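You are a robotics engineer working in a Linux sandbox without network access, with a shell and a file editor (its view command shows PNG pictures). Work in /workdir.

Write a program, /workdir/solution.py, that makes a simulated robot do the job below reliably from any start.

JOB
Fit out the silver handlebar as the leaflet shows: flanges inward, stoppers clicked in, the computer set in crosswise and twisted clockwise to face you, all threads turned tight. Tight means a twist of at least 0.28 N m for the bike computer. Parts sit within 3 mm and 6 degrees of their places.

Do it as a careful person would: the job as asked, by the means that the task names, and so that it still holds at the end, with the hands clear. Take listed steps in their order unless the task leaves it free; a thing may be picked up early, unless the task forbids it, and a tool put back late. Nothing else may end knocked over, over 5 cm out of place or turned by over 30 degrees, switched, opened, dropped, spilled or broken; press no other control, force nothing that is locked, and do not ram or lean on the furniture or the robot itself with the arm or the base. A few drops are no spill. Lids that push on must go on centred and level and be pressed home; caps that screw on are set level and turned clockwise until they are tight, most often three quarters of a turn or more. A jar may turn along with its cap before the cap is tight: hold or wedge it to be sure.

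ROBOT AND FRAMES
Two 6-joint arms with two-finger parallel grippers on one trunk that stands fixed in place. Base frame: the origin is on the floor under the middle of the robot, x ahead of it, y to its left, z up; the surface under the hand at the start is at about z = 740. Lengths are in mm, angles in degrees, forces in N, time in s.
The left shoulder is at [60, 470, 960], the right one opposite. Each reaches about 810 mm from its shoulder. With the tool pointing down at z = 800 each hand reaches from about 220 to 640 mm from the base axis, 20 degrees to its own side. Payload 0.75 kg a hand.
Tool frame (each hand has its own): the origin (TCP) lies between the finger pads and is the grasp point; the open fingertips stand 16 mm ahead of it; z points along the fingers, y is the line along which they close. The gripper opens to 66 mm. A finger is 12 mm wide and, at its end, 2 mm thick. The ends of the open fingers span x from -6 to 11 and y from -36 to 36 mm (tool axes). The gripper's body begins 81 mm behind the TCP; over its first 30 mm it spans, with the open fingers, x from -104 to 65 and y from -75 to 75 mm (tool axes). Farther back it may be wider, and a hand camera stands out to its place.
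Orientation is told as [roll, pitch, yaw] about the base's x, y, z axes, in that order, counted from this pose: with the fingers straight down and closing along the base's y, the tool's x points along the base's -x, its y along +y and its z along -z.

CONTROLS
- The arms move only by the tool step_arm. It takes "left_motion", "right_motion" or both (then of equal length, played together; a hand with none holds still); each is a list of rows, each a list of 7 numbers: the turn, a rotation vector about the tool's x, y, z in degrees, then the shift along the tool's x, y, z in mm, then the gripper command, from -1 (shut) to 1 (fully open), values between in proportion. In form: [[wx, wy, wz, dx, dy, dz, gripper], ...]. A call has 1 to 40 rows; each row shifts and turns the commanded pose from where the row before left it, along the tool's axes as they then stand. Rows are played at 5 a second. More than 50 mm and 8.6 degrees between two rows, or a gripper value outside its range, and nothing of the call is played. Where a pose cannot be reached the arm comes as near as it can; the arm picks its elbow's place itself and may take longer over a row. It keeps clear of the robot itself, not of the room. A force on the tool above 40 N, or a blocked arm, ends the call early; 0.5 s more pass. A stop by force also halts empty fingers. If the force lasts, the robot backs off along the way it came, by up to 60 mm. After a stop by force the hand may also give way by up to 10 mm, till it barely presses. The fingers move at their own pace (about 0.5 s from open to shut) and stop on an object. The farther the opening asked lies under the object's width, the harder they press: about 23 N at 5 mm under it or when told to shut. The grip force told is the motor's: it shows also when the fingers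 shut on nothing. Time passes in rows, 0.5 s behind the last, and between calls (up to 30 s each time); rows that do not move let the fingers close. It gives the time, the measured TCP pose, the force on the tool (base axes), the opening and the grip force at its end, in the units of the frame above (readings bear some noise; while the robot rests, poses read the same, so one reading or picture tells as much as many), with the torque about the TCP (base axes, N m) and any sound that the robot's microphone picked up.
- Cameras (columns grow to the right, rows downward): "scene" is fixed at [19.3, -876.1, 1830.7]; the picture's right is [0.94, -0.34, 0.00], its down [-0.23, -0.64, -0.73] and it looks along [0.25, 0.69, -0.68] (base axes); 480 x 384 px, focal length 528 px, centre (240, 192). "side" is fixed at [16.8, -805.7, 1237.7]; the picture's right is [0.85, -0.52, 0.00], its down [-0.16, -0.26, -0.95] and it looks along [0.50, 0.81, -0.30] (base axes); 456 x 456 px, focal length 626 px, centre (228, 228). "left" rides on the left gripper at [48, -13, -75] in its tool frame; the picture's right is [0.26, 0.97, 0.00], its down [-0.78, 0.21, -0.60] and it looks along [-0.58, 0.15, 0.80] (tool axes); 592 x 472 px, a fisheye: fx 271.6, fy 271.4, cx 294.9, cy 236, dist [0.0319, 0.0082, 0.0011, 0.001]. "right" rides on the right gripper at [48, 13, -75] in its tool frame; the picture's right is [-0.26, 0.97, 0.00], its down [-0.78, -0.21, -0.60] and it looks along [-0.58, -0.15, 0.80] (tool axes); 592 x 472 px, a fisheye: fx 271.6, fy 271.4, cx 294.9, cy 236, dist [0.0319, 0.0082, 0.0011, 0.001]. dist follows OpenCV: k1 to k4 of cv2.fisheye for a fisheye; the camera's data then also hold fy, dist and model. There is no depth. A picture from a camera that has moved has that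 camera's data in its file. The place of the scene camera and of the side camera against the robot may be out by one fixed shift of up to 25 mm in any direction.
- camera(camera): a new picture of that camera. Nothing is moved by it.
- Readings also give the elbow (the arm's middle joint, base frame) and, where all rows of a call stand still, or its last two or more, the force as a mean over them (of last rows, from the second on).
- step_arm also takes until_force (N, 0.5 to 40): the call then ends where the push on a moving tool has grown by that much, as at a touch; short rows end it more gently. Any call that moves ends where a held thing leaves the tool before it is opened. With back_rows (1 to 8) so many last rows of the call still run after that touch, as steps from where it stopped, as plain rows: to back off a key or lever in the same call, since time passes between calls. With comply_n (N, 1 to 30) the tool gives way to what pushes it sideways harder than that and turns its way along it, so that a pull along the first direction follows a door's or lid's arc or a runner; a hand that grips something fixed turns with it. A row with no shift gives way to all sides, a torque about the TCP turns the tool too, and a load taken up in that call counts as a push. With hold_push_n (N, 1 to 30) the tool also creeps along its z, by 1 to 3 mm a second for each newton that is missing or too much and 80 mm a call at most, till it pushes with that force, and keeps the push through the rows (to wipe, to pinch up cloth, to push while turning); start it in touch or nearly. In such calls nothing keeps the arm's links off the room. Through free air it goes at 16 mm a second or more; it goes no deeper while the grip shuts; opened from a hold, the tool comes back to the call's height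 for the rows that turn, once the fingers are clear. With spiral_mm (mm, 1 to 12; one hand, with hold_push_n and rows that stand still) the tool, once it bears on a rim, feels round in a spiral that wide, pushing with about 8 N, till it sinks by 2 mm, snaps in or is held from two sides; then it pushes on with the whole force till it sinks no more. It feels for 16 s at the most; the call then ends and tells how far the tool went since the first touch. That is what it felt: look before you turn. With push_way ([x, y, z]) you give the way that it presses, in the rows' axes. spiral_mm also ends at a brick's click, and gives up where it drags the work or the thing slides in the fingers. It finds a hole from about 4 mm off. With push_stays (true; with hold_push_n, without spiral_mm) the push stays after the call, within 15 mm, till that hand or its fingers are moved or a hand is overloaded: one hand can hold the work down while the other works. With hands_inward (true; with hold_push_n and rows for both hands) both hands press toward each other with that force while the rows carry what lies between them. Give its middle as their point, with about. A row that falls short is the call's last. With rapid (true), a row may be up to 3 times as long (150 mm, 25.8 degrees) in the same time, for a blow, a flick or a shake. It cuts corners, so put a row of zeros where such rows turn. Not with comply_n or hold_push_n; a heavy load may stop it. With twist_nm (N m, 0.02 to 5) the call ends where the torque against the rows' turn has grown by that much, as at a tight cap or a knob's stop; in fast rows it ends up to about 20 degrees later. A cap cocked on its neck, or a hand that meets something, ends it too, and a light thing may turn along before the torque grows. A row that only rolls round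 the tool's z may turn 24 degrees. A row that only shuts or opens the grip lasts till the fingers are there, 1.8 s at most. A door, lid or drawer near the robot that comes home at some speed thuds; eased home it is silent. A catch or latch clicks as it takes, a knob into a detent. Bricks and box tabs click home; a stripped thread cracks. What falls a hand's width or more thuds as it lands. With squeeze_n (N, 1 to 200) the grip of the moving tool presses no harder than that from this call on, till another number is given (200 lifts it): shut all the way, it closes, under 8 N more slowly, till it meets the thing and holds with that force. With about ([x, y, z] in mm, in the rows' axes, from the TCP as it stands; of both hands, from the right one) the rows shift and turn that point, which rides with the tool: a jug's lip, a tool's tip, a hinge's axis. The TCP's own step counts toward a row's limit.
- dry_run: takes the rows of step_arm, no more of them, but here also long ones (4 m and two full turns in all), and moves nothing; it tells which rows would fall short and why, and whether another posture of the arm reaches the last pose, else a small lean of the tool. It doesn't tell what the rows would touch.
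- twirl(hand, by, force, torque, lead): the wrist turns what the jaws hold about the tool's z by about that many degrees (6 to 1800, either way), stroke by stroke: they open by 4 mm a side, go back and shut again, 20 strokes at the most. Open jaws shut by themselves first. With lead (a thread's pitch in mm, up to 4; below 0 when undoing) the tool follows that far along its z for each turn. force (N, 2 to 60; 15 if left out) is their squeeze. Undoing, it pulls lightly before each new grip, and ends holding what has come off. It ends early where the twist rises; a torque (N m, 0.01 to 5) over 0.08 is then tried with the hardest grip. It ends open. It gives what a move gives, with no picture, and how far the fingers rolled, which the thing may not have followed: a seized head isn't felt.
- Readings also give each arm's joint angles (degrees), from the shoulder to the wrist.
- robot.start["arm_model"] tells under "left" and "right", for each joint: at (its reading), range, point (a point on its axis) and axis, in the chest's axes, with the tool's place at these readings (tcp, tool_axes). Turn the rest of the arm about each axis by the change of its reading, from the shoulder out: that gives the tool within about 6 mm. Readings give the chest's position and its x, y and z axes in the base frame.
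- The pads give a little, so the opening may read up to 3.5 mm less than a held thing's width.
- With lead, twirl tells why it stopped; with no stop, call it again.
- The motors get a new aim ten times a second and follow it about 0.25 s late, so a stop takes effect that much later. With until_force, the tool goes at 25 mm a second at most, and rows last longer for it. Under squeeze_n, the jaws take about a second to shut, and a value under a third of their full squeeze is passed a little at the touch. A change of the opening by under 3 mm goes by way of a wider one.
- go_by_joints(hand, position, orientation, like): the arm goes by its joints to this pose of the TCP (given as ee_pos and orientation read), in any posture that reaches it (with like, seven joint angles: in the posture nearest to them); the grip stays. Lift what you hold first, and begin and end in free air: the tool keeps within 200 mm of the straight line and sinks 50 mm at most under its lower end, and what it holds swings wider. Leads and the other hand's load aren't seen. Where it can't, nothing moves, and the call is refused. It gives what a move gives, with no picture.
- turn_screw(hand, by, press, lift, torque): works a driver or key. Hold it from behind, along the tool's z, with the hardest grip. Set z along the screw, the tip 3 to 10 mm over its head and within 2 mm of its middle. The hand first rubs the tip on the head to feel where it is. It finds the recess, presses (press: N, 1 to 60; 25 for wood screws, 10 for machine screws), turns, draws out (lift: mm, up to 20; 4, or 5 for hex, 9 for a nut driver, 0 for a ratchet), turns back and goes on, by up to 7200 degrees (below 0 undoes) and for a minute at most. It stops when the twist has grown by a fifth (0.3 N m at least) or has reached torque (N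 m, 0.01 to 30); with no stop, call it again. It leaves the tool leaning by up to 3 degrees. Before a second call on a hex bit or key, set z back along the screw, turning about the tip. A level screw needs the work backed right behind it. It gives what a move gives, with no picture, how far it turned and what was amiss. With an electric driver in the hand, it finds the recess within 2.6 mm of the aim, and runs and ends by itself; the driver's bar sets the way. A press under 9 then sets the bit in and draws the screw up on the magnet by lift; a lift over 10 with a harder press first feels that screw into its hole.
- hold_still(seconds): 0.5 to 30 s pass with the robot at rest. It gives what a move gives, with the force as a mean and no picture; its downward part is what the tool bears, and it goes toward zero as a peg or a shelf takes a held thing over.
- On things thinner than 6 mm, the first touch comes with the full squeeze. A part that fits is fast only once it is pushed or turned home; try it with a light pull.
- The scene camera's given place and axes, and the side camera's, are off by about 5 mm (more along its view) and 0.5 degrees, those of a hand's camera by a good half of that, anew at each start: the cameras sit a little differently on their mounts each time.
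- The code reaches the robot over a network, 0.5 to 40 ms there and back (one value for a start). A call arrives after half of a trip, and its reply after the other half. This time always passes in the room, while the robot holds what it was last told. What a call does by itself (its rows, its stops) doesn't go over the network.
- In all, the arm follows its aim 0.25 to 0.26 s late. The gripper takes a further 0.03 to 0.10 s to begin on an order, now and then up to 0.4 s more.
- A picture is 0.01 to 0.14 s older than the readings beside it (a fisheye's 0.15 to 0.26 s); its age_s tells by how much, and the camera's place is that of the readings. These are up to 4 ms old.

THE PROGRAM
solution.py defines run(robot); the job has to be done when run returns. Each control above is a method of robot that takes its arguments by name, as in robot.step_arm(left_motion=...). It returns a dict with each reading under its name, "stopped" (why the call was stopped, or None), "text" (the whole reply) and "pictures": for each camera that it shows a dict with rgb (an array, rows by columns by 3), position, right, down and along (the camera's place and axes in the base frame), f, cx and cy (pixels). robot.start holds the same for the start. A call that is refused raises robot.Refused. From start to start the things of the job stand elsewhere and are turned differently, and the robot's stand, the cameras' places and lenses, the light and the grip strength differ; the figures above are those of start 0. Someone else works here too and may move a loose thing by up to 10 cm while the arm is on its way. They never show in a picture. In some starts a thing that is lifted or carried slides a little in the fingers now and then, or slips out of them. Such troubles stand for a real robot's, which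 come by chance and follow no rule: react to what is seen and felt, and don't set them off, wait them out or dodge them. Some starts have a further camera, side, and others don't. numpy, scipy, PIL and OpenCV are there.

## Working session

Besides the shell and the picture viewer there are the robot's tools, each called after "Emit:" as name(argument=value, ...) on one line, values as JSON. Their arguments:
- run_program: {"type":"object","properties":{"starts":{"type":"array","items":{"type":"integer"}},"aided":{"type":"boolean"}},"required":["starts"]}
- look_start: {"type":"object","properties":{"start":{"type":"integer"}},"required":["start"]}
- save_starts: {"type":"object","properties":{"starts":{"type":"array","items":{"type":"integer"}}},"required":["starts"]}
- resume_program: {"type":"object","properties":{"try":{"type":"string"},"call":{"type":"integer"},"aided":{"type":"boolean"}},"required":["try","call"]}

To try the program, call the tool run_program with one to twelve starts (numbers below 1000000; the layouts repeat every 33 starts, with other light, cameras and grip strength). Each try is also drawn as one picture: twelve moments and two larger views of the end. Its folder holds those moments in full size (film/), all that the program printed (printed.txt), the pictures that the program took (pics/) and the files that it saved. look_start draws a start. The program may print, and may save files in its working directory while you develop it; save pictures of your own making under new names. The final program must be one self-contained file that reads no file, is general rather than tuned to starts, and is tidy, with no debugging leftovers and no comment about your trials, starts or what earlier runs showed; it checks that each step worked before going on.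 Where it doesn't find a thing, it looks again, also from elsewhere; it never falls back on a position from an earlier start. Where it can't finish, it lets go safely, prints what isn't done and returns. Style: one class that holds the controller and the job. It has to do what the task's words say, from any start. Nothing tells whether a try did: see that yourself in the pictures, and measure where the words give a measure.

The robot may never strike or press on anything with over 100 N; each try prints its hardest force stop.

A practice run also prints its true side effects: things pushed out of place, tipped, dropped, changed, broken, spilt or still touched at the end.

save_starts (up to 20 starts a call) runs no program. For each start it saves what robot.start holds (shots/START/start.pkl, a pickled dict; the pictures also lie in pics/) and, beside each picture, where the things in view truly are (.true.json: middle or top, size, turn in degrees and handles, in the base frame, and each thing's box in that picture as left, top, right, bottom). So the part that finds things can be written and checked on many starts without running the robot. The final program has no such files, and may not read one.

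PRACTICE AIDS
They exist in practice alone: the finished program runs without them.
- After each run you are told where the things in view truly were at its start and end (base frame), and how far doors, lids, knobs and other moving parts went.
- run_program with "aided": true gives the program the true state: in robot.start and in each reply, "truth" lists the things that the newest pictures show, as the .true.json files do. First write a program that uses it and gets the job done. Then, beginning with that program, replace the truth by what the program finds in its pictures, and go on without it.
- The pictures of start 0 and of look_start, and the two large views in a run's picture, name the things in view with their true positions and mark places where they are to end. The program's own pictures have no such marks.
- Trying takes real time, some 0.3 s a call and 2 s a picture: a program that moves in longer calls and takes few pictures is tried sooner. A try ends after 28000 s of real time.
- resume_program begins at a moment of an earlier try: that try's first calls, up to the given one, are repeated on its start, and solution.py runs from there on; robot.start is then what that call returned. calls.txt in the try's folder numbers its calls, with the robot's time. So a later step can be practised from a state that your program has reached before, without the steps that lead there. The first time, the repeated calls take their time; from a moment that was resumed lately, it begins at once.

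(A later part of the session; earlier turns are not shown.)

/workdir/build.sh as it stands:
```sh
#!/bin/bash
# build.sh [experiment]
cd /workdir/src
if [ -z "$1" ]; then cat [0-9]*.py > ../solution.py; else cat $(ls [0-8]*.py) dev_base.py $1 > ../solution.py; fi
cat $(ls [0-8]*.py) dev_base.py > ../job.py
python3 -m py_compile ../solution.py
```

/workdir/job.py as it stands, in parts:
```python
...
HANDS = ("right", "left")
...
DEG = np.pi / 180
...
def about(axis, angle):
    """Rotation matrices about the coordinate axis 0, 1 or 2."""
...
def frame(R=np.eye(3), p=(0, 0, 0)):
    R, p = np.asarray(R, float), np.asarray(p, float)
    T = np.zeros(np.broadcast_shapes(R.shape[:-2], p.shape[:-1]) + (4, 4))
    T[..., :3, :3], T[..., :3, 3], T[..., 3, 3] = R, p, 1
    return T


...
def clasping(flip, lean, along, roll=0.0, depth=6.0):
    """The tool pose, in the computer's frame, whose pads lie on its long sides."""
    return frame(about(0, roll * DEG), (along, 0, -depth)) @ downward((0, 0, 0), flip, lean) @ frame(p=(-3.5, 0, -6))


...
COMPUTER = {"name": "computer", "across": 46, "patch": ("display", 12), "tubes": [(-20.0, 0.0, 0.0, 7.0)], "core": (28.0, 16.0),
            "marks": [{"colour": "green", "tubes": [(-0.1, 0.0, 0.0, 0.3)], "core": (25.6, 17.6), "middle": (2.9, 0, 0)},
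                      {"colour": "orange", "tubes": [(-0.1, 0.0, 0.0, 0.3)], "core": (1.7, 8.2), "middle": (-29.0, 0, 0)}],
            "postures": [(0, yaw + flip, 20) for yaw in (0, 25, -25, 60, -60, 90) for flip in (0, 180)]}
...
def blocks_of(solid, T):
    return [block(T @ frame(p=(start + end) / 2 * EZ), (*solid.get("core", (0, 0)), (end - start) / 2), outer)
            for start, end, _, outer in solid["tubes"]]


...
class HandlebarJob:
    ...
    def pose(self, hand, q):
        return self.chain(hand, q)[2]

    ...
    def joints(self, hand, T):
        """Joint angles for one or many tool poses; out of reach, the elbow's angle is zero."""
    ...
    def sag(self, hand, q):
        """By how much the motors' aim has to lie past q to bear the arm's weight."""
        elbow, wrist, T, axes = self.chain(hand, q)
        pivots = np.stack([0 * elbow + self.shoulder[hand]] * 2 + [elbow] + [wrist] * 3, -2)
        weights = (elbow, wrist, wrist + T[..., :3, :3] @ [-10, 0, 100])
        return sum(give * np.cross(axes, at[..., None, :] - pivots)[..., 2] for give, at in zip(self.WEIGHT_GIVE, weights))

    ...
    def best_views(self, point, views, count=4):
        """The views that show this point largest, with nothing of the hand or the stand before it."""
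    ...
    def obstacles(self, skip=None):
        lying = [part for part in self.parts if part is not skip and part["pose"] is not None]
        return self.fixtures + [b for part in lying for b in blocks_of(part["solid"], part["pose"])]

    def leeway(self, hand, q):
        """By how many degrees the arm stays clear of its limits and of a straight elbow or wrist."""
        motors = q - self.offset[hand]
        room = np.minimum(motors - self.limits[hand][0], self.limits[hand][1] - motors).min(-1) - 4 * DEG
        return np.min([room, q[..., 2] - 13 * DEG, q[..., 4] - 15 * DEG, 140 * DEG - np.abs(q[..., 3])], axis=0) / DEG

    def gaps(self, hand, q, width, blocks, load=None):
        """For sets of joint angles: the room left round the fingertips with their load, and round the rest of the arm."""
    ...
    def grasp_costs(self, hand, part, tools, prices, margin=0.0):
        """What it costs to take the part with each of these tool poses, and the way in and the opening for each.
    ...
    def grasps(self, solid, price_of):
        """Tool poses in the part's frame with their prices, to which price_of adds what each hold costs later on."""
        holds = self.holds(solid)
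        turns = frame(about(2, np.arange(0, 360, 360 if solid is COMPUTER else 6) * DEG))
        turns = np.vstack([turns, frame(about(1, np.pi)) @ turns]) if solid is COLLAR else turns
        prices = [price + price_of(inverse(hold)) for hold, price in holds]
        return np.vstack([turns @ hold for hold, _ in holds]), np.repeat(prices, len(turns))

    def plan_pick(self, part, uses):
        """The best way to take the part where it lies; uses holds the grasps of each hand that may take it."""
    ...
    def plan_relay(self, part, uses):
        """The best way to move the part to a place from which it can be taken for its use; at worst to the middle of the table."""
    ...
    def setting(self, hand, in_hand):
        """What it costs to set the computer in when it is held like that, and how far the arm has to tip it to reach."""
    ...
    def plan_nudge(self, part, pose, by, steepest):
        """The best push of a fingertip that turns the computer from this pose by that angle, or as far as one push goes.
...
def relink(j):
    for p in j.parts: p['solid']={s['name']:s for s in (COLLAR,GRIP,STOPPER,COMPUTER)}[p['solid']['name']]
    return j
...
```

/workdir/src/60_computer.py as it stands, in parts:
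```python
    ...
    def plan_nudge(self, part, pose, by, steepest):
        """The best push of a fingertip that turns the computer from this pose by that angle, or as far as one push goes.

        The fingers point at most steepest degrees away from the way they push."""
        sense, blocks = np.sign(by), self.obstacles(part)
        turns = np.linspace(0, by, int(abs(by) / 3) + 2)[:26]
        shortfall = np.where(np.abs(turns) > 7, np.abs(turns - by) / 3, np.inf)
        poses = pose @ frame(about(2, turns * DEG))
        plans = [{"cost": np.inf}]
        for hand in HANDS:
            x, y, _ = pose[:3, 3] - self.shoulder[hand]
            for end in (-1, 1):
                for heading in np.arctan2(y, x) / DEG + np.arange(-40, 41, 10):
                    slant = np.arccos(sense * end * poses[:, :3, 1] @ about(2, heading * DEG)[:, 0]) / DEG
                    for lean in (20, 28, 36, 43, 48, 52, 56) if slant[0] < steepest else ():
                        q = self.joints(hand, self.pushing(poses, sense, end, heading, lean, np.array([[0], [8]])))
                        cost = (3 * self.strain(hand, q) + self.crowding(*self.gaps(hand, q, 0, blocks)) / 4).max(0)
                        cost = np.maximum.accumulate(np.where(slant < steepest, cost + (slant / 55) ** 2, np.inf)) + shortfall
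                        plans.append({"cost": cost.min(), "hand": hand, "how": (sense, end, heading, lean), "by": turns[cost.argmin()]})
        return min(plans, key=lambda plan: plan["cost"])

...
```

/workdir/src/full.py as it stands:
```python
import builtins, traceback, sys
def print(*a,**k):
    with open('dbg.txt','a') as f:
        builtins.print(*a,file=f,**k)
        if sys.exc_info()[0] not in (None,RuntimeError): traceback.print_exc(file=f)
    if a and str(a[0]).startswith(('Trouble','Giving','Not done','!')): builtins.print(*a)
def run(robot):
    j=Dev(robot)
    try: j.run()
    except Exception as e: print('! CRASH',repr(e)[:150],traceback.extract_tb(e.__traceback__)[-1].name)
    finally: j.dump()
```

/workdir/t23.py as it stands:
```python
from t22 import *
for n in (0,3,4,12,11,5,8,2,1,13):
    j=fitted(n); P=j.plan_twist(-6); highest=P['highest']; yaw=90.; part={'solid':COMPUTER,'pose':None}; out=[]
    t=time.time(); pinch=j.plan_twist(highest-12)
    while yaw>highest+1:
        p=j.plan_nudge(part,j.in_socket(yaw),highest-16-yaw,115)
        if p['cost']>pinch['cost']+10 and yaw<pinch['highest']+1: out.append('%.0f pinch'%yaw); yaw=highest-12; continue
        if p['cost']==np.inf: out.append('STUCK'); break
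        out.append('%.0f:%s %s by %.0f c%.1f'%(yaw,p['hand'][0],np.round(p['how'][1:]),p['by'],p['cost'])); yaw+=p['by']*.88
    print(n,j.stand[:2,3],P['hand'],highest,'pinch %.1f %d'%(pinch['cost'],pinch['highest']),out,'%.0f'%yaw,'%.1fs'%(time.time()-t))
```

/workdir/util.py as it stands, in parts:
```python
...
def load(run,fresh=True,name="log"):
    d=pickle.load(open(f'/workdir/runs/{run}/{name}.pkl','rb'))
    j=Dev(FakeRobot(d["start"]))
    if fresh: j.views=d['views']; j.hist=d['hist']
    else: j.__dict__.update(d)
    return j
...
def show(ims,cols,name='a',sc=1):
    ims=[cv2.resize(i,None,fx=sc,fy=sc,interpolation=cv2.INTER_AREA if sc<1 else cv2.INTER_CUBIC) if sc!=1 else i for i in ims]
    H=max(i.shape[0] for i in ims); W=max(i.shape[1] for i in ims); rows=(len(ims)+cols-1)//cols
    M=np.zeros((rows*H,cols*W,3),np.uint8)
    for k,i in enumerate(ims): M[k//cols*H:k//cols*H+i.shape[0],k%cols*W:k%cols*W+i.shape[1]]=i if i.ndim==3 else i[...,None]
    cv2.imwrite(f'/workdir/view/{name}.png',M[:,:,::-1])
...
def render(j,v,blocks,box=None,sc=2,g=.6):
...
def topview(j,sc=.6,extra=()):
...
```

```bash
cd /workdir && cat t24.py; python3 t24.py 039_start0 379 395 "bike computer"; cat src/30_vision.py src/35_find.py
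```

```text
from util import *
j=relink(load(sys.argv[1],fresh=False)); a,b=map(int,sys.argv[2:4]); ims=[]
for v in j.views:
    if a<=v['call']<=b:
        im=bright(v['rgb'],.6)[60:420,100:500].copy(); cv2.putText(im,'%d #%d %s'%(v['n'],v['call'],v['hand']),(2,12),0,.45,(255,255,0),1); ims.append(im)
        if len(sys.argv)>4: print(v['n'],[(t['centre'],t['yaw'],t['tilt']) for t in v['truth'] if sys.argv[4] in t['name']])
show(ims,min(len(ims),4),'a',.9)
69 [([405.0, 74.0, 750.0], -35.0, 0)]
70 [([405.0, 74.0, 750.0], -35.0, 0)]
71 [([366.0, 132.0, 750.0], -38.0, 0)]
    # ------------------------------------------------------------------ fitting outlines

    def unhidden(self, view):
        """The pixels that show the room rather than the hand or the lens's rim."""
        if "free" not in view:
            lens, seat = view["lens"], self.mount[view["hand"]]
            size = view["rgb"].shape[1::-1]
            grid = np.stack(np.meshgrid(np.linspace(0, size[0], 74), np.linspace(0, size[1], 59)), -1)
            rays = to_rays(lens, grid)
            margin = np.minimum(rays @ seat[2, :3] - 0.2, rays[..., 2] - 0.44).astype(np.float32)
            free = (cv2.resize(margin, size) > 0).astype(np.uint8)
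            for side in (-1, 1):
                for piece in FINGER:
                    corners = apply(inverse(seat), (np.array(piece) + EY * view["width"] / 2) * [1, side, 1])
                    flat = corners[:, :2] / np.maximum(corners[:, 2:], 1)
                    hull = unit(corners[cv2.convexHull(flat.astype(np.float32), returnPoints=False)[:, 0]])
                    edge = np.linspace(hull, np.roll(hull, -1, 0), 8, axis=1).reshape(-1, 3)
                    cv2.fillPoly(free, [np.round(to_pixels(lens, edge)).astype(np.int32)], 0)
            view["free"] = cv2.erode(free, np.ones((5, 5), np.uint8))
        return view["free"]

    def in_sight(self, view, pixels):
        return sample(cv2.copyMakeBorder(self.unhidden(view), 1, 1, 1, 1, cv2.BORDER_CONSTANT, value=0), pixels + 1)

    def balanced(self, view):
        """The picture scaled so that the table's grey is one in each channel."""
        rgb = view["rgb"].astype(np.float32)
        usable = rgb[::4, ::4][self.unhidden(view)[::4, ::4] > 0] + 1
        tint = np.log(usable[:, :2] / usable[:, 1:])
        grey = (np.abs(tint) < 0.2).all(1) & (usable[:, 1] > 45) & (usable.max(1) < 245)
        grey &= (np.abs(tint - np.median(tint[grey], axis=0)) < 0.05).all(1)
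        return rgb / np.median(usable[grey], axis=0)

    def evidence(self, view, colour):
        """A picture that is the higher the more a pixel has this colour."""
        if colour not in view:
            rgb = view["plain"] if "plain" in view else cv2.GaussianBlur(self.balanced(view), (0, 0), 0.6)
            red, green, blue = np.moveaxis(rgb, -1, 0)
            light = rgb.mean(2)
            view[colour] = {"blue": lambda: np.clip((blue - red) / (light + 0.25), 0, 1),
                            "orange": lambda: np.clip((red - green) / (light + 0.25) - 0.15, 0, 1),
                            "dark": lambda: np.clip(1.2 - 1.2 * rgb.max(2) - 1.5 * np.ptp(rgb, axis=2), 0, 1),
                            "green": lambda: np.clip((8 * green - 4 * (red + blue)) / (light + 0.25), 0, 1),
                            "display": lambda: np.clip(6 * green - 3 * (red + blue), 0, 1) * (light > 0.8),
                            "plain": lambda: rgb,
                            "metal": lambda: 1.5 * np.log(rgb + 0.2)}[colour]()
        return view[colour]

    def edges(self, solid, T, view, reach):
        """For each outline point in sight: its direction, how far off the picture's edge is (mm), pixels per mm, contrast."""
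        local = inverse(self.camera(view)) @ T
        points, normals = outline(solid, inverse(local)[:3, 3])
        if len(points) < 4:
            return None
        pixels = to_pixels(view["lens"], apply(local, points))
        across = (to_pixels(view["lens"], apply(local, points + 0.1 * normals)) - pixels) / 0.1
        scale = np.linalg.norm(across, axis=1)
        seen = self.in_sight(view, pixels[:, None] + unit(across)[:, None] * np.array([[-2], [2]])).min(1) > 0
        if seen.sum() < 4:
            return None
        points, normals, pixels, across, scale = (a[seen] for a in (points, normals, pixels, across, scale))
        half = int(np.ceil(2 * np.clip(reach * np.median(scale), 1.5, 30)))
        steps = np.arange(-half - 6, half + 7) / 2
        probes = pixels[:, None] + steps[:, None] * unit(across)[:, None]
        sideways = unit(across)[:, None, ::-1] * [1, -1]
        fall, change = (np.mean([sample(self.evidence(view, colour), probes + k * sideways) for k in (-1, 0, 1)], axis=0)
                        for colour in (solid["colour"], "plain"))
        fall, change = fall[:, :-4] - fall[:, 4:], change[:, :-4] - change[:, 4:]
        if fall.ndim == 3:
            fall = np.linalg.norm(fall - gaussian_filter1d(fall, 4, axis=1), axis=2)
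        fall = fall * (minimum_filter1d(self.in_sight(view, probes), 5, axis=1)[:, 2:-2] > 0)
        fall = (fall * (fall >= maximum_filter1d(fall, 3, axis=1)))[:, 4:-4]
        rows, best = np.arange(len(fall)), (fall / (1 + (2 * steps[6:-6] / half) ** 2)).argmax(1)
        # The colour score finds the edge; the plain colours, which blur evenly, place it.
        near = change[rows[:, None], best[:, None] + np.arange(1, 8)]
        near = (near * unit(near[:, 2:5].sum(1))[:, None]).sum(2)
        peak = near[:, 1:-1].argmax(1)
        before, top, after = (near[rows, peak + k] for k in range(3))
        between = np.clip((after - before) / np.maximum(2 * top - before - after, 1e-6), -1, 1) / 2
        return points, normals, (steps[6:-6][best] + (peak - 2 + between) / 2) / scale, scale, fall[rows, best]

    def fit(self, solid, guess, views, spread, axes=np.eye(4), reaches=(6, 4, 2.5, 1.5, 1, 0.7)):
        """Lays the solid's outline on the pictures' edges; gives its pose and the share of the outline that is met.

        spread holds the guess's uncertainty along and about the axes of that frame, in mm and degrees."""
        T, share = guess, 0.0
        own = np.kron(np.eye(2), axes[:3, :3].T @ guess[:3, :3])
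        firmness = own.T @ np.diag((np.array(spread) * np.repeat([1, DEG], 3)) ** -2.0) @ own
        for reach in reaches:
            found = [e for e in (self.edges(shape, T, view, reach) for shape in solid.get("marks", [solid]) for view in views) if e]
            if not found:
                return guess, 0.0
            points, normals, off, scale, contrast = (np.concatenate(column) for column in zip(*found))
            J = np.c_[normals, np.cross(points, normals)]
            trust = np.clip(contrast / 0.15, 0, 1) ** 2 * (contrast > 0.03)
            noise = np.maximum(0.5 / scale + 0.1, reach / 4)
            gone, x = difference(inverse(guess) @ T, np.eye(4)), np.zeros(6)
            for width in (3, 2, 1.5, 1.5):
                weight = trust / (1 + ((off - J @ x) / (width * noise)) ** 2) ** 2 / (8 * noise ** 2)
                x = np.linalg.solve(J.T @ (J * weight[:, None]) + firmness, J.T @ (weight * off) - firmness @ gone)
            T = T @ nudged(np.eye(4), x)
            share = (trust * (np.abs(off - J @ x) < 2 * noise)).sum() / max(len(off), 25)
        return T, share


    # ------------------------------------------------------------------ finding things

    def patches(self, solid, views, low, high):
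        """Middle and long axis of each place in this box where the pictures agree on the solid's colour, best first."""
        colour, radius = solid["patch"]
        xs, ys, zs = (np.arange(a, b, step) for a, b, step in zip(low, high, (3, 3, 8)))
        points = np.stack(np.meshgrid(zs, xs, ys, indexing="ij"), -1)[..., [1, 2, 0]]
        total, weights = np.zeros(points.shape[:3]), np.full(points.shape[:3], 0.02)
        for view in views:
            local = apply(inverse(self.camera(view)), points).astype(np.float32)
            pixels = to_pixels(view["lens"], local)
            weight = self.in_sight(view, pixels) * (200 / np.linalg.norm(local, axis=-1)) ** 3
            total += weight * sample(self.evidence(view, colour), pixels)
            weights += weight
        mean = total / weights
        score = gaussian_filter(mean, (0, radius / 3, radius / 3)) - gaussian_filter(mean, (0, radius, radius))
        tops = np.argwhere((score == maximum_filter(score, (9, int(radius * 2.5), int(radius * 2.5)))) & (score > 0.1))
        found = []
        for k, i, j in tops[np.argsort(-score[tuple(tops.T)])]:
            near = np.linalg.norm(points[k] - points[k, i, j], axis=-1) < max(4 * radius, 7 * radius - 21)
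            pieces = label(near & (gaussian_filter(mean[k], 1) > 0.6 * gaussian_filter(mean[k], radius / 3)[i, j]))[0]
            inside = points[k][(pieces == pieces[i, j]) & near]
            long = np.linalg.eigh(np.cov(inside[:, :2].T))[1][:, 1]
            found.append((inside.mean(0) if radius > 10 else points[k, i, j], np.arctan2(long[1], long[0])))
        return found

    def best_views(self, point, views, count=4):
        """The views that show this point largest, with nothing of the hand or the stand before it."""
        scores = []
        for view in views:
            camera = self.camera(view)
            local = apply(inverse(camera), point + 12 * np.vstack([np.eye(3), -np.eye(3)]))
            seen = self.in_sight(view, to_pixels(view["lens"], local)[None]).mean()
            way = camera[:3, 3] - point
            hidden = distances(self.stand_blocks, point + unit(way) * np.arange(45, np.linalg.norm(way), 8)[:, None]).min() < 4
            scores.append(seen ** 2 * (0.3 if hidden else 1) / np.linalg.norm(way))
        return [views[k] for k in np.argsort(scores)[::-1][:count] if scores[k] > 0.4 * max(scores)]

    def find(self, solid, views, low, high, count=1):
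        """Poses of up to that many such things in this box."""
        found = []
        for middle, long in self.patches(solid, views, low, high)[:count + 6]:
            if any(np.linalg.norm(middle - T[:3, 3]) < 20 for T, _ in found):
                continue
            near = self.best_views(middle, views)
            best, share = None, 0.0
            for tilt, yaw, height in solid["postures"]:
                guess = frame(about(2, long + yaw * DEG) @ about(1, tilt * DEG), (*middle[:2], TABLE + height))
                T, met = self.fit(solid, guess, near, (6, 6, 6, 2, 2, 20), reaches=(8, 6, 4, 2.5, 1.5, 1, 0.7))
                if met > share:
                    best, share = T, met
                if share > 0.85 and (solid not in (GRIP, COMPUTER) or yaw > 90):
                    break
            self.note(solid, middle, best, share)
            if share > 0.5:
                found.append((best, share))
            if sum(share > 0.75 for _, share in found) == count:
                break
        return [T for T, _ in sorted(found, key=lambda entry: -entry[1])[:count]]

    def locate_stand(self, views):
        """Finds the computer mount and both ends of the bar."""
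        for mount in self.find(MOUNT, views, (450, -300, TABLE + 122), (800, 300, TABLE + 160), 2):
            for yaw in sorted(np.arange(-30, 30.1, 1.5), key=abs):
                S = frame(about(2, yaw * DEG), mount[:3, 3])
                fits = {}
                for hand in HANDS:
                    guess = S @ bar_end(SIDE[hand])
                    near = self.best_views(apply(guess, 30 * EZ), views)
                    fits[hand] = self.fit(BAR_END, guess, near, (6, 4, 5, 0.5, 1, 0.1), guess, (8, 6, 4, 2.5, 1.5, 1, 0.7))
                    self.note(BAR_END, guess[:3, 3], *fits[hand])
                if min(share for _, share in fits.values()) > 0.45:
                    self.ends = {hand: T for hand, (T, _) in fits.items()}
                    across = (self.ends["left"] - self.ends["right"])[:3, 3]
                    self.stand = axis_frame(mount[:3, 3], EZ, across)
                    self.stand_blocks = stand_blocks(self.stand)
                    return True
        return False

    def locate_leaflet(self, points):
        """The leaning leaflet behind the bar as an obstacle, from matched points; without them, as near as it can stand."""
        local = apply(inverse(self.stand), points)
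        local = local[(np.abs(local - (90, 0, 0)) < (170, 340, 120)).all(1)]
        best, middle, slope = 15, np.array([45.0, 0, 0]), about(1, -54 * DEG)
        for yaw in np.arange(-24, 24.1, 2) * DEG:
            R = about(2, yaw) @ about(1, -54 * DEG)
            depth = local @ R[:, 2]
            for level in np.arange(-130, -15, 4):
                flat = np.abs(depth - level) < 5
                if flat.sum() > best:
                    best, slope = flat.sum(), R
                    middle = R @ [0, np.percentile(local[flat] @ R[:, 1], (3, 97)).mean(), level]
        return block(self.stand @ frame(slope, middle) @ frame(p=(0, 0, -30)), (230, 250, 33))
```

View /workdir/view/a.png

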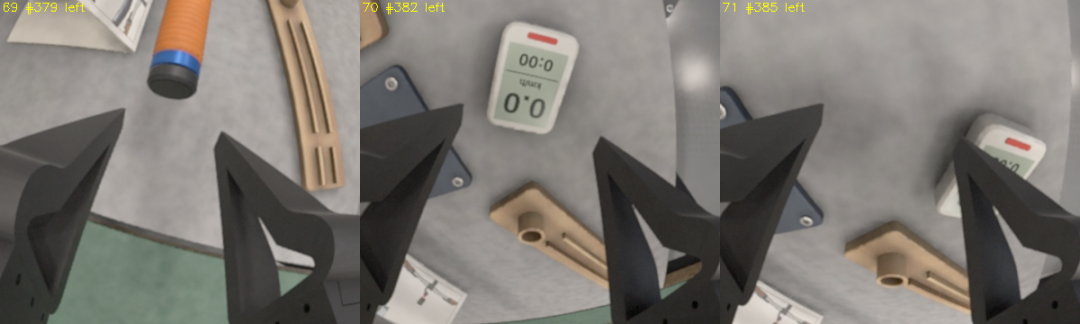

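```bash
cd /workdir && cat > t29.py <<'E'
from util import *
j=relink(load(sys.argv[1],fresh=False)); a,b=map(int,sys.argv[2:4]); h=sys.argv[4]
calls=[l for l in open('runs/%s/calls.txt'%sys.argv[1])]
print(calls[a][:150])
t0=float(re.search(r'([\d.]+) s',calls[a]).group(1)) if re.search(r'([\d.]+) s',calls[a]) else None
t1=float(re.search(r'([\d.]+) s',calls[b]).group(1))
for r,aim,q in j.hist:
    if t0<=r['time_s']<=t1:
        T=j.pose(h,q[h]+j.offset[h]); A=j.pose(h,aim[h]-j.sag(h,q[h])+j.offset[h])
        print('%.1f'%r['time_s'],'p',(T[:3,3]-j.socket[:3,3]).round(1),'aim-p',(A-T)[:3,3].round(1),'q',(q[h]/DEG).round(1),'dq',((aim[h]-q[h])/DEG).round(1),'lw %.0f'%j.leeway(h,q[h]+j.offset[h]),'F',r[h+'_force'],r[h+'_width'])
E
sed -n 495,497p runs/039_start0/calls.txt | cut -c1-200; python3 t29.py 039_start0 490 517 left
```

```text
495 631.3 s step_arm
496 632.8 s step_arm
497 633.7 s step_arm
491 624.6 s step_arm

624.6 p [ 2.3 57.8 37.7] aim-p [ 1.5  3.1 11.6] q [-22.8  59.1  43.1 -33.7  38.   49.3] dq [ 0.4 -2.7 -0.4 -0.7 -0.2  0. ] lw 18 F [7.3, -2.8, -1.1] 0.0
627.6 p [-56.3  34.1  60.8] aim-p [ 0.6 -1.4 -6.5] q [-33.2  60.4  27.2   1.4  66.   -0.7] dq [-0.1 -0.6 -1.5  0.1  0.  -0.1] lw 14 F [-7.6, 5.6, -1.5] 65.7
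628.3 p [-56.2  34.7  61.1] aim-p [-0.1 -2.2 -7.6] q [-33.3  60.3  27.3   1.7  66.   -0.8] dq [-0.1 -0.5 -1.4 -0.2  0.   0. ] lw 15 F [-7.4, 5.2, -0.9] 65.7
631.3 p [-6.1 52.5 40.6] aim-p [  0.1   1.2 -14.5] q [-26.   55.   50.5 -24.5  28.6  33.6] dq [ 0.1 -0.2 -0.9 -0.2 -0.1  0.3] lw 15 F [1.0, 0.0, 2.1] 0.0
632.8 p [ 3.4 48.1 22.9] aim-p [-2.  -3.2 -7.5] q [-25.9  58.7  46.9 -24.6  28.6  33.8] dq [-0.4 -1.  -0.3 -0.3 -0.9  0.3] lw 15 F [-6.6, 3.4, 0.3] 0.0
633.7 p [ 5.  46.4 18.5] aim-p [ -3.1  -2.8 -11.2] q [-26.1  59.3  46.9 -25.1  27.4  34.7] dq [-0.3 -0.7 -0.8  0.1  0.  -0.4] lw 14 F [-1.2, 1.4, 1.5] 0.0
634.4 p [ 1.8 47.4 15.2] aim-p [ 0.6 -4.   1.6] q [-26.1  59.3  47.  -23.9  28.6  33.2] dq [-0.2 -1.4 -1.  -0.8 -0.7  0.5] lw 15 F [-3.8, 2.8, -1.2] 0.0
635.2 p [ 3.5 45.1 18.9] aim-p [ 0.7 -0.6 -5.7] q [-26.2  59.3  46.7 -25.   28.1  33.8] dq [-0.1 -0.9 -0.8  0.  -0.7  0.4] lw 15 F [-5.8, 3.4, 0.7] 0.0
636.0 p [ 3.5 45.3 18.6] aim-p [-1.3  1.6 -3.9] q [-26.2  59.3  46.6 -24.5  28.2  33.9] dq [ 0.  -1.7  0.2 -0.1 -0.8  0.3] lw 15 F [2.5, -1.7, -0.4] 0.0
637.1 p [ 4.4 41.1 21. ] aim-p [ 1.3 -1.7 -3.7] q [-26.6  59.9  45.  -23.1  29.1  32. ] dq [-0.1 -0.9 -1.1 -0.2 -0.6  0.1] lw 16 F [-6.8, 2.0, -1.5] 0.0
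638.3 p [ 7.7 39.9  9.4] aim-p [ 0.6 -3.5 -4.4] q [-26.6  61.9  42.9 -22.2  29.8  31.2] dq [-0.2 -0.6 -1.8 -0.2  0.1 -0.2] lw 15 F [-8.1, 5.2, 0.4] 0.0
639.5 p [11.2 38.2  7.7] aim-p [ -1.  -12.    5.3] q [-26.6  63.2  40.7 -21.4  30.9  30.1] dq [-0.9 -1.  -2.4 -0.3 -0.1 -0.1] lw 14 F [-12.6, 7.9, -2.2] 0.0
640.6 p [19.7 33.  28.1] aim-p [-10.  -19.7  -8.8] q [-26.6  63.7  36.8 -21.1  32.1  29.6] dq [-1.8 -0.5 -1.4  0.1 -0.2 -0.7] lw 13 F [-10.7, 7.5, 2.3] 0.0
641.5 p [19.5 39.8 30.5] aim-p [1.7 3.9 6.6] q [-26.   62.5  38.9 -22.7  31.3  31.5] dq [ 0.3 -2.3 -0.3 -0.2 -0.3  0.1] lw 15 F [8.3, -3.7, -1.2] 0.0
642.7 p [10.9 48.6 49.7] aim-p [1.2 2.8 8.4] q [-25.5  58.3  42.9 -22.9  31.9  31.6] dq [ 0.2 -2.2 -1.   0.5  0.4 -0.5] lw 18 F [7.2, -4.8, -1.2] 0.0
644.7 p [-55.9  33.9  61.9] aim-p [ 0.2 -1.2 -7.6] q [-33.2  60.2  27.5   1.5  65.6  -0.4] dq [-0.1 -0.4 -1.7 -0.1  0.4 -0.3] lw 15 F [-7.4, 6.3, -1.4] 66.0
645.4 p [-55.8  34.7  62. ] aim-p [-0.7 -2.1 -9.2] q [-33.2  60.2  27.5   1.7  65.8  -0.4] dq [-0.1 -0.5 -1.2 -0.2  0.  -0.4] lw 15 F [-7.0, 4.7, -1.5] 66.0
650.1 p [-28.7  -4.3  55. ] aim-p [ -4.7  -1.2 -14.1] q [-42.   65.9  25.2  33.5  54.5 -69. ] dq [-0.4 -1.4  1.   0.9 -0.7 -1.3] lw 11 F [0.8, -0.1, 0.6] 66.0
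652.3 p [-23.3  -0.6  13.5] aim-p [ 4.5 -0.5 -2.3] q [-41.4  69.5  25.5  34.1  52.4 -70.7] dq [ 0.2 -0.3 -2.6  0.3 -0.1  0.3] lw 8 F [-6.8, 6.4, -0.2] 66.0
653.0 p [-21.7  -3.1  21.3] aim-p [  0.2   0.3 -11.6] q [-41.4  69.9  23.4  33.3  53.4 -70.1] dq [ 0.1 -0.7 -0.5  0.5 -0.6  0.4] lw 7 F [-7.8, 7.4, 0.1] 66.0
653.8 p [-21.5  -2.5  14.6] aim-p [0.3 0.8 1.9] q [-41.4  70.1  24.2  34.   52.6 -70.8] dq [ 0.1 -1.9 -0.4  0.4 -0.2  0.5] lw 7 F [7.6, -6.6, -0.7] 66.0
654.5 p [-20.9  -3.8  25.2] aim-p [1.5 0.5 8.4] q [-41.4  69.8  23.   33.3  53.4 -69.5] dq [ 0.1 -2.5 -0.2  0.5 -0.7 -0.2] lw 7 F [-1.6, 0.8, -3.0] 66.0
656.4 p [-20.7  -1.   24.7] aim-p [ 2.  -2.6 14.5] q [-41.2  69.5  23.5  33.3  53.5 -69.6] dq [-0.  -2.3 -1.6  0.4 -0.2  0.5] lw 8 F [2.8, -3.9, 1.0] 45.9
657.5 p [-21.    1.9  25.9] aim-p [ 0.5 -0.9 -2.6] q [-39.8  64.5  33.4  31.2  44.6 -66.2] dq [-0.  -1.  -1.5 -0.   0.2  1.6] lw 13 F [-3.8, 3.7, 5.5] 44.4
658.2 p [-7.8 21.5 32.2] aim-p [-14.1 -18.9 -31.5] q [-37.7  63.3  35.   31.6  42.9 -64. ] dq [-1.7  1.4 -1.7 -1.3  0.4  1.2] lw 14 F [0.1, 4.5, 9.7] 0.0
659.0 p [-7.7 21.  32.3] aim-p [-357.   382.3  119.3] q [-37.7  63.3  35.1  31.7  42.7 -63.8] dq [ 42.2 -74.9  69.5 -30.4  41.9  68.3] lw 14 F [-2.0, 0.5, 1.9] 0.0
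```

```bash
cd /workdir && sed -i 's/int(abs(by) \/ 3) + 2)\[:26\]/int(abs(by) \/ 3) + 2)/' src/60_computer.py && ./build.sh full.py && python3 t23.py | head -3; python3 t24.py 039_start15 351 375 "bike computer"; python3 t29.py 039_start15 352 368 right | cut -c1-200
```

```text
0 [670.  85.] left 10.0 pinch 5.9 14 ['90:l [  1. -52.  52.] by -96 c4.6'] 6 1.2s
3 [620.  85.] left 18.0 pinch 2.7 26 ['90:l [  1. -45.  36.] by -88 c1.0'] 13 1.2s
4 [620.  35.] left 10.0 pinch 5.4 14 ['90:l [  1. -38.  43.] by -96 c2.6'] 6 1.5s
69 [([358.0, 0.0, 750.0], 4.0, 0)]
70 [([360.0, 12.0, 750.0], 4.0, 0)]
71 [([360.0, 12.0, 750.0], 4.0, 0)]
353 510.6 s step_arm

510.6 p [-259.   -14.5  -97.2] aim-p [-1.   3.1 -3.4] q [ 72.3  47.9  93.6 -72.1  36.1 117.4] dq [ 0.1 -0.5 -1.1 -0.1 -0.  -0. ] lw 21 F [0.0, -3.0, 1.5] 0.0
511.9 p [-254.3  -10.  -114.8] aim-p [ 4.5 -1.8 -3.8] q [ 71.8  51.1  91.9 -74.5  35.4 119.9] dq [-0.7 -0.7 -0.7 -0.3 -0.2 -0. ] lw 20 F [-1.4, -3.1, 2.3] 0.0
512.7 p [-250.9  -11.4 -120.8] aim-p [ 3.1  0.2 -3.5] q [ 71.3  52.   91.7 -75.8  34.9 121. ] dq [-0.4 -0.6 -1.1  0.2  0.1 -0.4] lw 20 F [-1.5, -2.8, 2.5] 0.0
513.4 p [-249.7  -11.6 -120. ] aim-p [3.7 3.6 8.2] q [ 71.2  52.   91.1 -73.8  35.4 119.9] dq [-0.3 -2.1 -0.4 -1.2 -0.1  0.2] lw 20 F [-0.9, -0.2, -1.9] 0.0
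514.2 p [-250.1   -9.5 -119. ] aim-p [ 2.3 -1.4  4.7] q [ 71.2  51.8  91.4 -75.4  34.6 120.4] dq [-0.2 -1.9 -0.1 -0.2  0.4  0.2] lw 19 F [0.9, 3.2, -2.5] 0.0
515.1 p [-248.7  -11.9 -119.1] aim-p [ 0.  -0.2 -5.1] q [ 71.2  52.   91.3 -74.9  35.5 120.5] dq [-0.1 -0.6 -0.7 -0.1 -0.2 -0.3] lw 20 F [-1.2, -2.9, 2.7] 0.0
516.3 p [-244.5  -10.1 -119.1] aim-p [ 2.1 -0.2 -0.2] q [ 70.5  52.1  90.9 -75.1  34.6 119.6] dq [-0.2 -1.2 -0.6 -0.2  0.1 -0.2] lw 19 F [-0.7, -1.0, 0.0] 0.0
517.4 p [-242.1  -11.1 -120. ] aim-p [ 6.5 -3.3  6. ] q [ 70.   52.   91.2 -76.   33.7 119.8] dq [-0.8 -2.1 -0.1 -0.4  0.4  0.2] lw 18 F [-0.3, 3.6, -4.1] 0.0
518.6 p [-241.3   -9.9 -118.4] aim-p [12.6 -7.5  5.8] q [ 69.9  51.8  91.3 -77.   33.4 120.4] dq [-1.6 -2.1 -0.1 -0.2  0.4 -0.2] lw 18 F [-2.7, 3.4, -2.8] 0.0
519.7 p [-240.8   -8.2 -117.6] aim-p [ 19.9 -11.4   5.1] q [ 69.6  51.7  91.4 -77.4  32.6 120.2] dq [-2.4 -1.8 -0.3 -0.4  0.8 -0.3] lw 17 F [-5.6, 1.5, -1.5] 0.0
520.9 p [-240.5   -7.4 -116.6] aim-p [ 26.8 -10.    2.7] q [ 69.6  51.6  91.3 -77.4  32.6 119.7] dq [-3.1 -0.9 -1.4 -1.   0.3 -0.2] lw 17 F [-12.1, -6.5, 3.5] 0.0
522.0 p [-239.7   -2.6 -115.3] aim-p [ 30.1 -11.8   1.8] q [ 69.5  51.7  90.7 -77.8  31.8 119.4] dq [-3.5 -0.7 -1.5 -0.9  0.4 -0.4] lw 17 F [-15.9, -8.4, 5.2] 0.0
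523.1 p [-239.8    0.9 -116.2] aim-p [ 30.  -13.9  -0.3] q [ 69.5  52.   90.1 -77.3  31.3 118.9] dq [-3.5 -0.6 -1.4 -0.7  0.5 -0.6] lw 16 F [-13.3, -8.5, 5.0] 0.0
524.3 p [-243.    -5.5 -116.5] aim-p [-3.1  1.4  5.6] q [ 69.5  51.2  92.  -79.2  31.  120.8] dq [ 0.5 -2.1  0.1 -0.4  0.4  0.5] lw 16 F [2.3, 3.9, -3.1] 0.0
525.4 p [-253.3  -10.   -94.3] aim-p [-1.5  1.1  6. ] q [ 70.6  47.   94.7 -76.3  31.8 119. ] dq [ 0.3 -2.  -0.5  1.1  0.7 -1.8] lw 17 F [1.0, 3.1, -3.4] 0.0
532.1 p [-272.4 -467.9  160.6] aim-p [-2.5 -2.5 -3.1] q [ -4.2 -11.2 104.8   2.   86.8  -4.3] dq [-1.3 -0.7  0.2  0.8 -0.4 -1.3] lw 35 F [1.7, 0.4, 0.5] 65.7
536.7 p [-273.3 -467.4  160.5] aim-p [-1.9 -0.4 -2.1] q [ -4.3 -11.3 104.9   2.2  86.9  -4.4] dq [-0.2 -0.6 -0.   0.1 -0.2 -0.2] lw 35 F [3.0, 0.8, 0.5] 65.7
```

View /workdir/view/a.png

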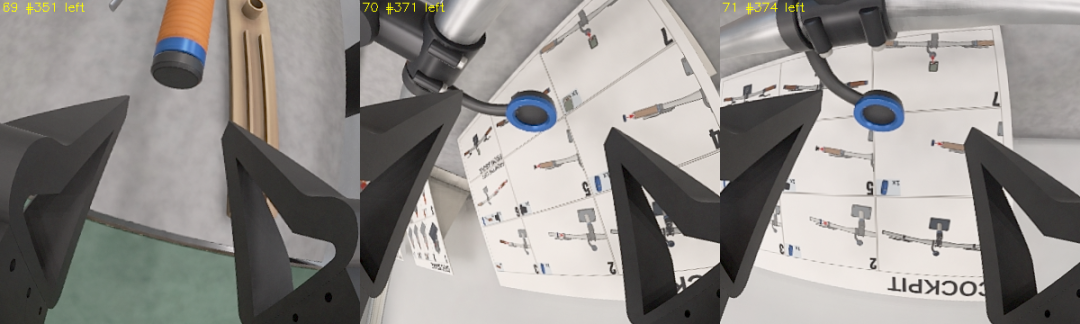

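```bash
cd /workdir && cat > t30.py <<'E'
from util import *
for run in sys.argv[1:]:
    j=relink(load(run,fresh=False,name='step8')); part=[p for p in j.parts if p['solid'] is COMPUTER][0]
    uses={hand: j.grasps(COMPUTER, lambda in_hand: j.setting(hand, in_hand)[0]) for hand in HANDS}
    T=part['pose']; print(run,T[:3,3],np.arctan2(T[1,0],T[0,0])/DEG,'bear',min(p.min() for _,p in uses.values())+8)
    p=j.plan_pick(part,uses); r=j.plan_relay(part,uses); print('direct',p['cost'],p['hand'],'relay',r['cost'],r.get('hand'))
    any_=dict.fromkeys(HANDS,j.grasps(COMPUTER,lambda i:0)); print('any',j.plan_pick(part,any_)['cost'])
    for by in (30,-30,50,-50,70,-70):
        part['pose']=T; pl=j.plan_nudge(part,T,by,65)
        if pl['cost']<np.inf:
            part['pose']=T@frame(about(2,pl['by']*DEG)); print(by,'%.1f'%pl['cost'],pl['hand'],np.round(pl['how']),pl['by'],'then %.1f'%j.plan_pick(part,any_)['cost'])
    part['pose']=T
    show([topview(j)],1,'a',1.5)
E
python3 t30.py 039_start14 039_start15
```

```text
039_start14 [ 485.68 -146.49  759.9 ] 109.29428757232104 bear 11.218307621828252
direct inf right relay inf None
any inf
30 2.5 right [ 1. -1. -3. 36.] 30.0 then 0.9
-30 0.2 right [-1.  1. -3. 28.] -30.0 then inf
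50 5.9 right [ 1. -1. -3. 36.] 41.1764705882353 then 0.5
-50 0.3 right [-1.  1. -3. 28.] -50.0 then inf
70 12.4 right [ 1. -1.  7. 43.] 52.5 then 0.2
-70 0.8 right [-1.  1. -3. 36.] -70.0 then inf
039_start15 [362.86  -3.08 760.08] 93.84629715482052 bear 9.3052097186012
direct inf right relay inf None
any inf
30 0.2 right [ 1. -1. 17. 43.] 30.0 then 5.0
-30 0.3 left [ -1.   1. -17.  28.] -30.0 then 7.8
50 0.7 right [ 1. -1. 17. 43.] 50.0 then 0.4
-50 0.6 left [ -1.   1. -17.  43.] -50.0 then 1.9
70 1.5 right [ 1. -1. 17. 43.] 70.0 then 0.1
-70 1.2 left [ -1.   1. -17.  28.] -70.0 then 0.5
```

View /workdir/view/a.png

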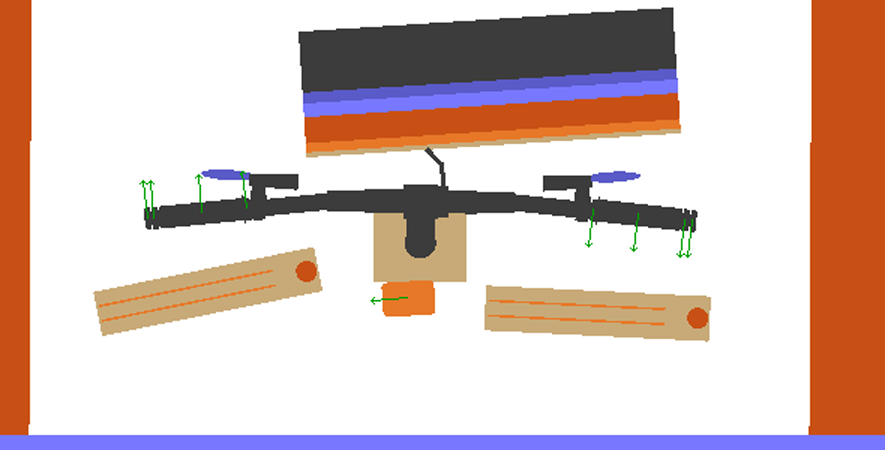

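```bash
cd /workdir && python3 t24.py 039_start14 366 400 "bike computer"; python3 - <<'E'
from util import *
j=relink(load('039_start14',fresh=False))
for n in [n for n in j.notes if n[0]=='computer'][:9]: print(n[1].round(1),None if n[2] is None else (n[2][:3,3].round(1),round(np.arctan2(n[2][1,0],n[2][0,0])/DEG)),round(n[3],2))
E
grep -n -B4 -A3 Trouble runs/039_start18/dbg.txt | cut -c1-150
```

```text
70 [([492.0, -147.0, 750.0], 43.0, 0)]
71 [([492.0, -147.0, 750.0], 43.0, 0)]
72 [([350.0, 109.0, 750.0], 139.0, 0)]
73 [([350.0, 109.0, 750.0], 139.0, 0)]
74 [([334.0, 203.0, 750.0], 139.0, 0)]
75 [([334.0, 203.0, 750.0], 139.0, 0)]
[ 486.9 -143.   756. ] (array([ 485.7, -146.5,  759.9]), 109) 0.98
[ 485.7 -146.5  759.9] (array([ 489. , -143.4,  760.9]), 134) 1.0
[ 489.  -143.4  760.9] (array([ 488.9, -143.5,  760.7]), 134) 1.0
[344.9 109.9 762.4] (array([343.4, 111. , 762.5]), -130) 0.01
[328.5 202.7 756. ] (array([329.7, 204.8, 760. ]), -131) 0.97
[329.7 204.8 760. ] (array([328.7, 203.8, 761.1]), -131) 1.0
[328.7 203.8 761.1] (array([329. , 204.3, 760.5]), -131) 1.0
[609.9  37.6 927.3] (array([610.2,  39.2, 927.3]), 91) 0.86
[610.9  38.2 909.2] (array([610.9,  38.3, 909.2]), 91) 0.83
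34-  press -1.0 #151 [ 0.01  0.7   0.11 -0.01 -0.    0.03] F [-2.6, -7.4, -3.8] w 28.1
35-  gap 1.3 0.8965517 []
36-Fitted the right outer collar.
37-MARK step3 call 156 t 206.0
38:Trouble: the stopper is not where it was.
39-  at #213 [-0.23  0.07  0.57  0.28  0.08  0.2 ] F [3.2, -1.4, -2.1] w 46.0
40-  pre #226 [ 0.18  0.52 -0.43  0.11  0.08  0.06] F [3.9, -1.3, -2.5] w 28.4
41-   tip [ 0.56  1.11 11.17] [0.42 0.32] 1.00 []
```

View /workdir/view/a.png

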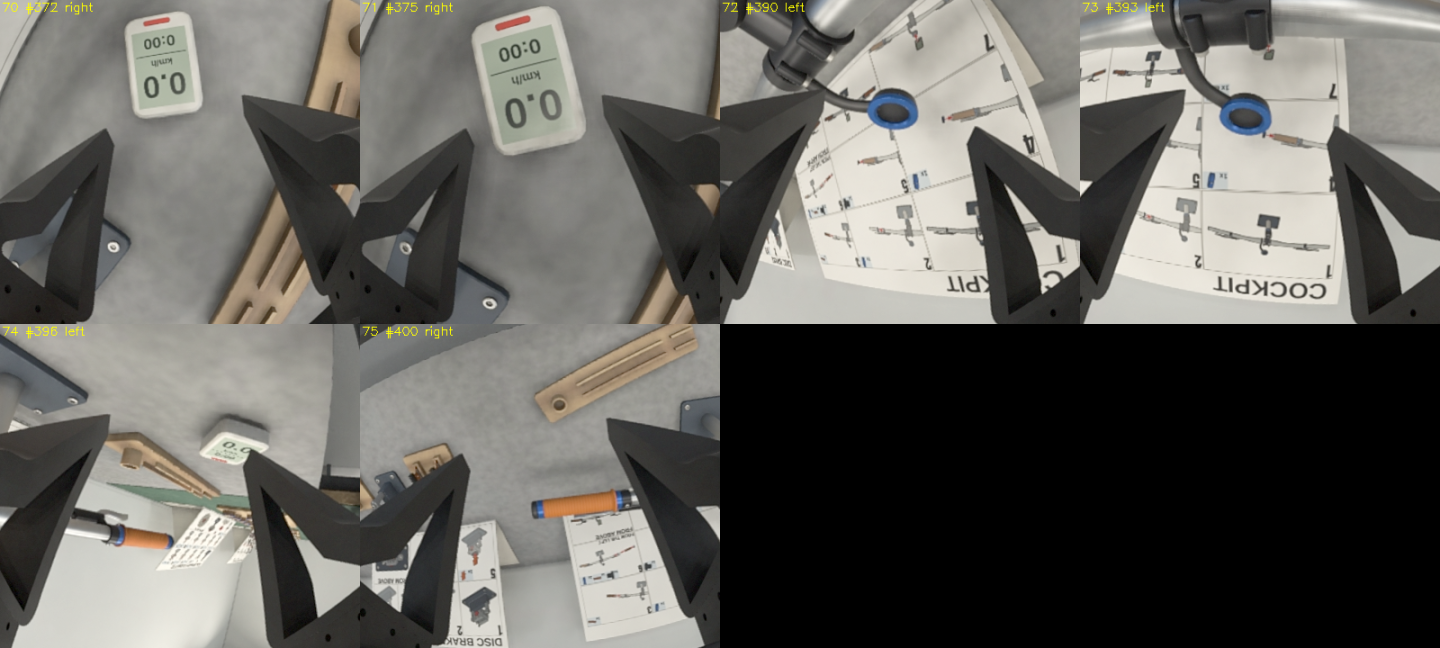

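```bash
cd /workdir && cat > t31.py <<'E'
from util import *
def rolled(rolls): 
    H=[(clasping(flip,lean,along,roll,6+abs(roll)/8),(along/20)**2+(roll/10)**2) for flip in (0,180) for lean in (-45,-38,-30,-20,0,20,28,36,43,49,55) for along in (-24,-12,0,12,24) for roll in rolls]
    return np.array([h for h,_ in H]),np.array([p for _,p in H]),[(flip,lean,along,roll) for flip in (0,180) for lean in (-45,-38,-30,-20,0,20,28,36,43,49,55) for along in (-24,-12,0,12,24) for roll in rolls]
for run in sys.argv[1:]:
    j=relink(load(run,fresh=False,name='step8')); part=[p for p in j.parts if p['solid'] is COMPUTER][0]
    for rolls in ((0,),(-10,10),(-18,18),(-25,25)):
        G,P,names=rolled(rolls)
        for h in HANDS:
            c,e=j.grasp_costs(h,part,part['pose']@G,P)
            k=c.argmin()
            if c[k]<np.inf:
                q=j.joints(h,part['pose']@G[k]); print(run,rolls,h,'%.1f'%c[k],names[k],e[k].round(1),j.leeway(h,q).round(),np.round(j.gaps(h,q,55,j.obstacles(part)),1))
E
python3 t31.py 039_start15 039_start14 035_start4
```

```text
(no output)
```

```bash
cd /workdir && cat >> t31.py <<'E'
    G,P,names=rolled((0,-10,10,-18,18,-25,25,-32,32)); out=[]
    for h in HANDS:
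        q=j.joints(h,part['pose']@G); lw=j.leeway(h,q); t,b=j.gaps(h,q,50,j.obstacles(part))
        sc=np.minimum(np.minimum(lw,t+1),b-2)
        for k in np.argsort(-sc)[:4]: print(run,h,names[k],'lw %.0f tips %.1f body %.1f'%(lw[k],t[k],b[k]))
E
python3 t31.py 039_start15 039_start14; python3 - <<'E'
from util import *
j=relink(load('039_start15',fresh=False))
print(j.stand[:3,3]); 
ims=[]
part=[n for n in j.notes if n[0]=='computer'][0]
for v in j.best_views(part[2][:3,3],j.views[:20],3): ims.append(render(j,v,j.stand_blocks+blocks_of(COMPUTER,part[2]),None,1))
show(ims,3,'a',.9)
E
```

```text
039_start15 right (0, 0, 24, -10) lw 10 tips -1.6 body 10.3
039_start15 right (0, 0, 12, -10) lw 12 tips -1.7 body 0.9
039_start15 right (180, -38, 0, -10) lw 5 tips -2.6 body 3.3
039_start15 right (180, -38, -12, -10) lw 5 tips -2.7 body 3.0
039_start15 left (0, 0, 24, -10) lw 9 tips -1.6 body 10.3
039_start15 left (0, 0, 12, -10) lw 9 tips -1.7 body 0.9
039_start15 left (180, 55, 0, -10) lw 11 tips -2.3 body 6.2
039_start15 left (180, 55, -12, -10) lw 13 tips -2.3 body 6.1
039_start14 right (0, -30, -12, 0) lw 3 tips 3.4 body 3.5
039_start14 right (0, -30, 0, 0) lw 1 tips 3.4 body 4.4
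039_start14 right (0, -38, -24, -10) lw 5 tips -1.2 body 3.6
039_start14 right (0, -38, -12, -10) lw 4 tips -1.2 body 4.4
039_start14 left (180, 49, 24, -10) lw -3 tips -1.1 body 7.3
039_start14 left (0, -45, 24, -10) lw -3 tips -1.0 body 2.1
039_start14 left (180, 55, 24, -10) lw -3 tips -0.8 body 0.5
039_start14 left (0, -45, 24, -18) lw -2 tips -5.3 body 2.6
[572.15 -19.17 882.28]
```

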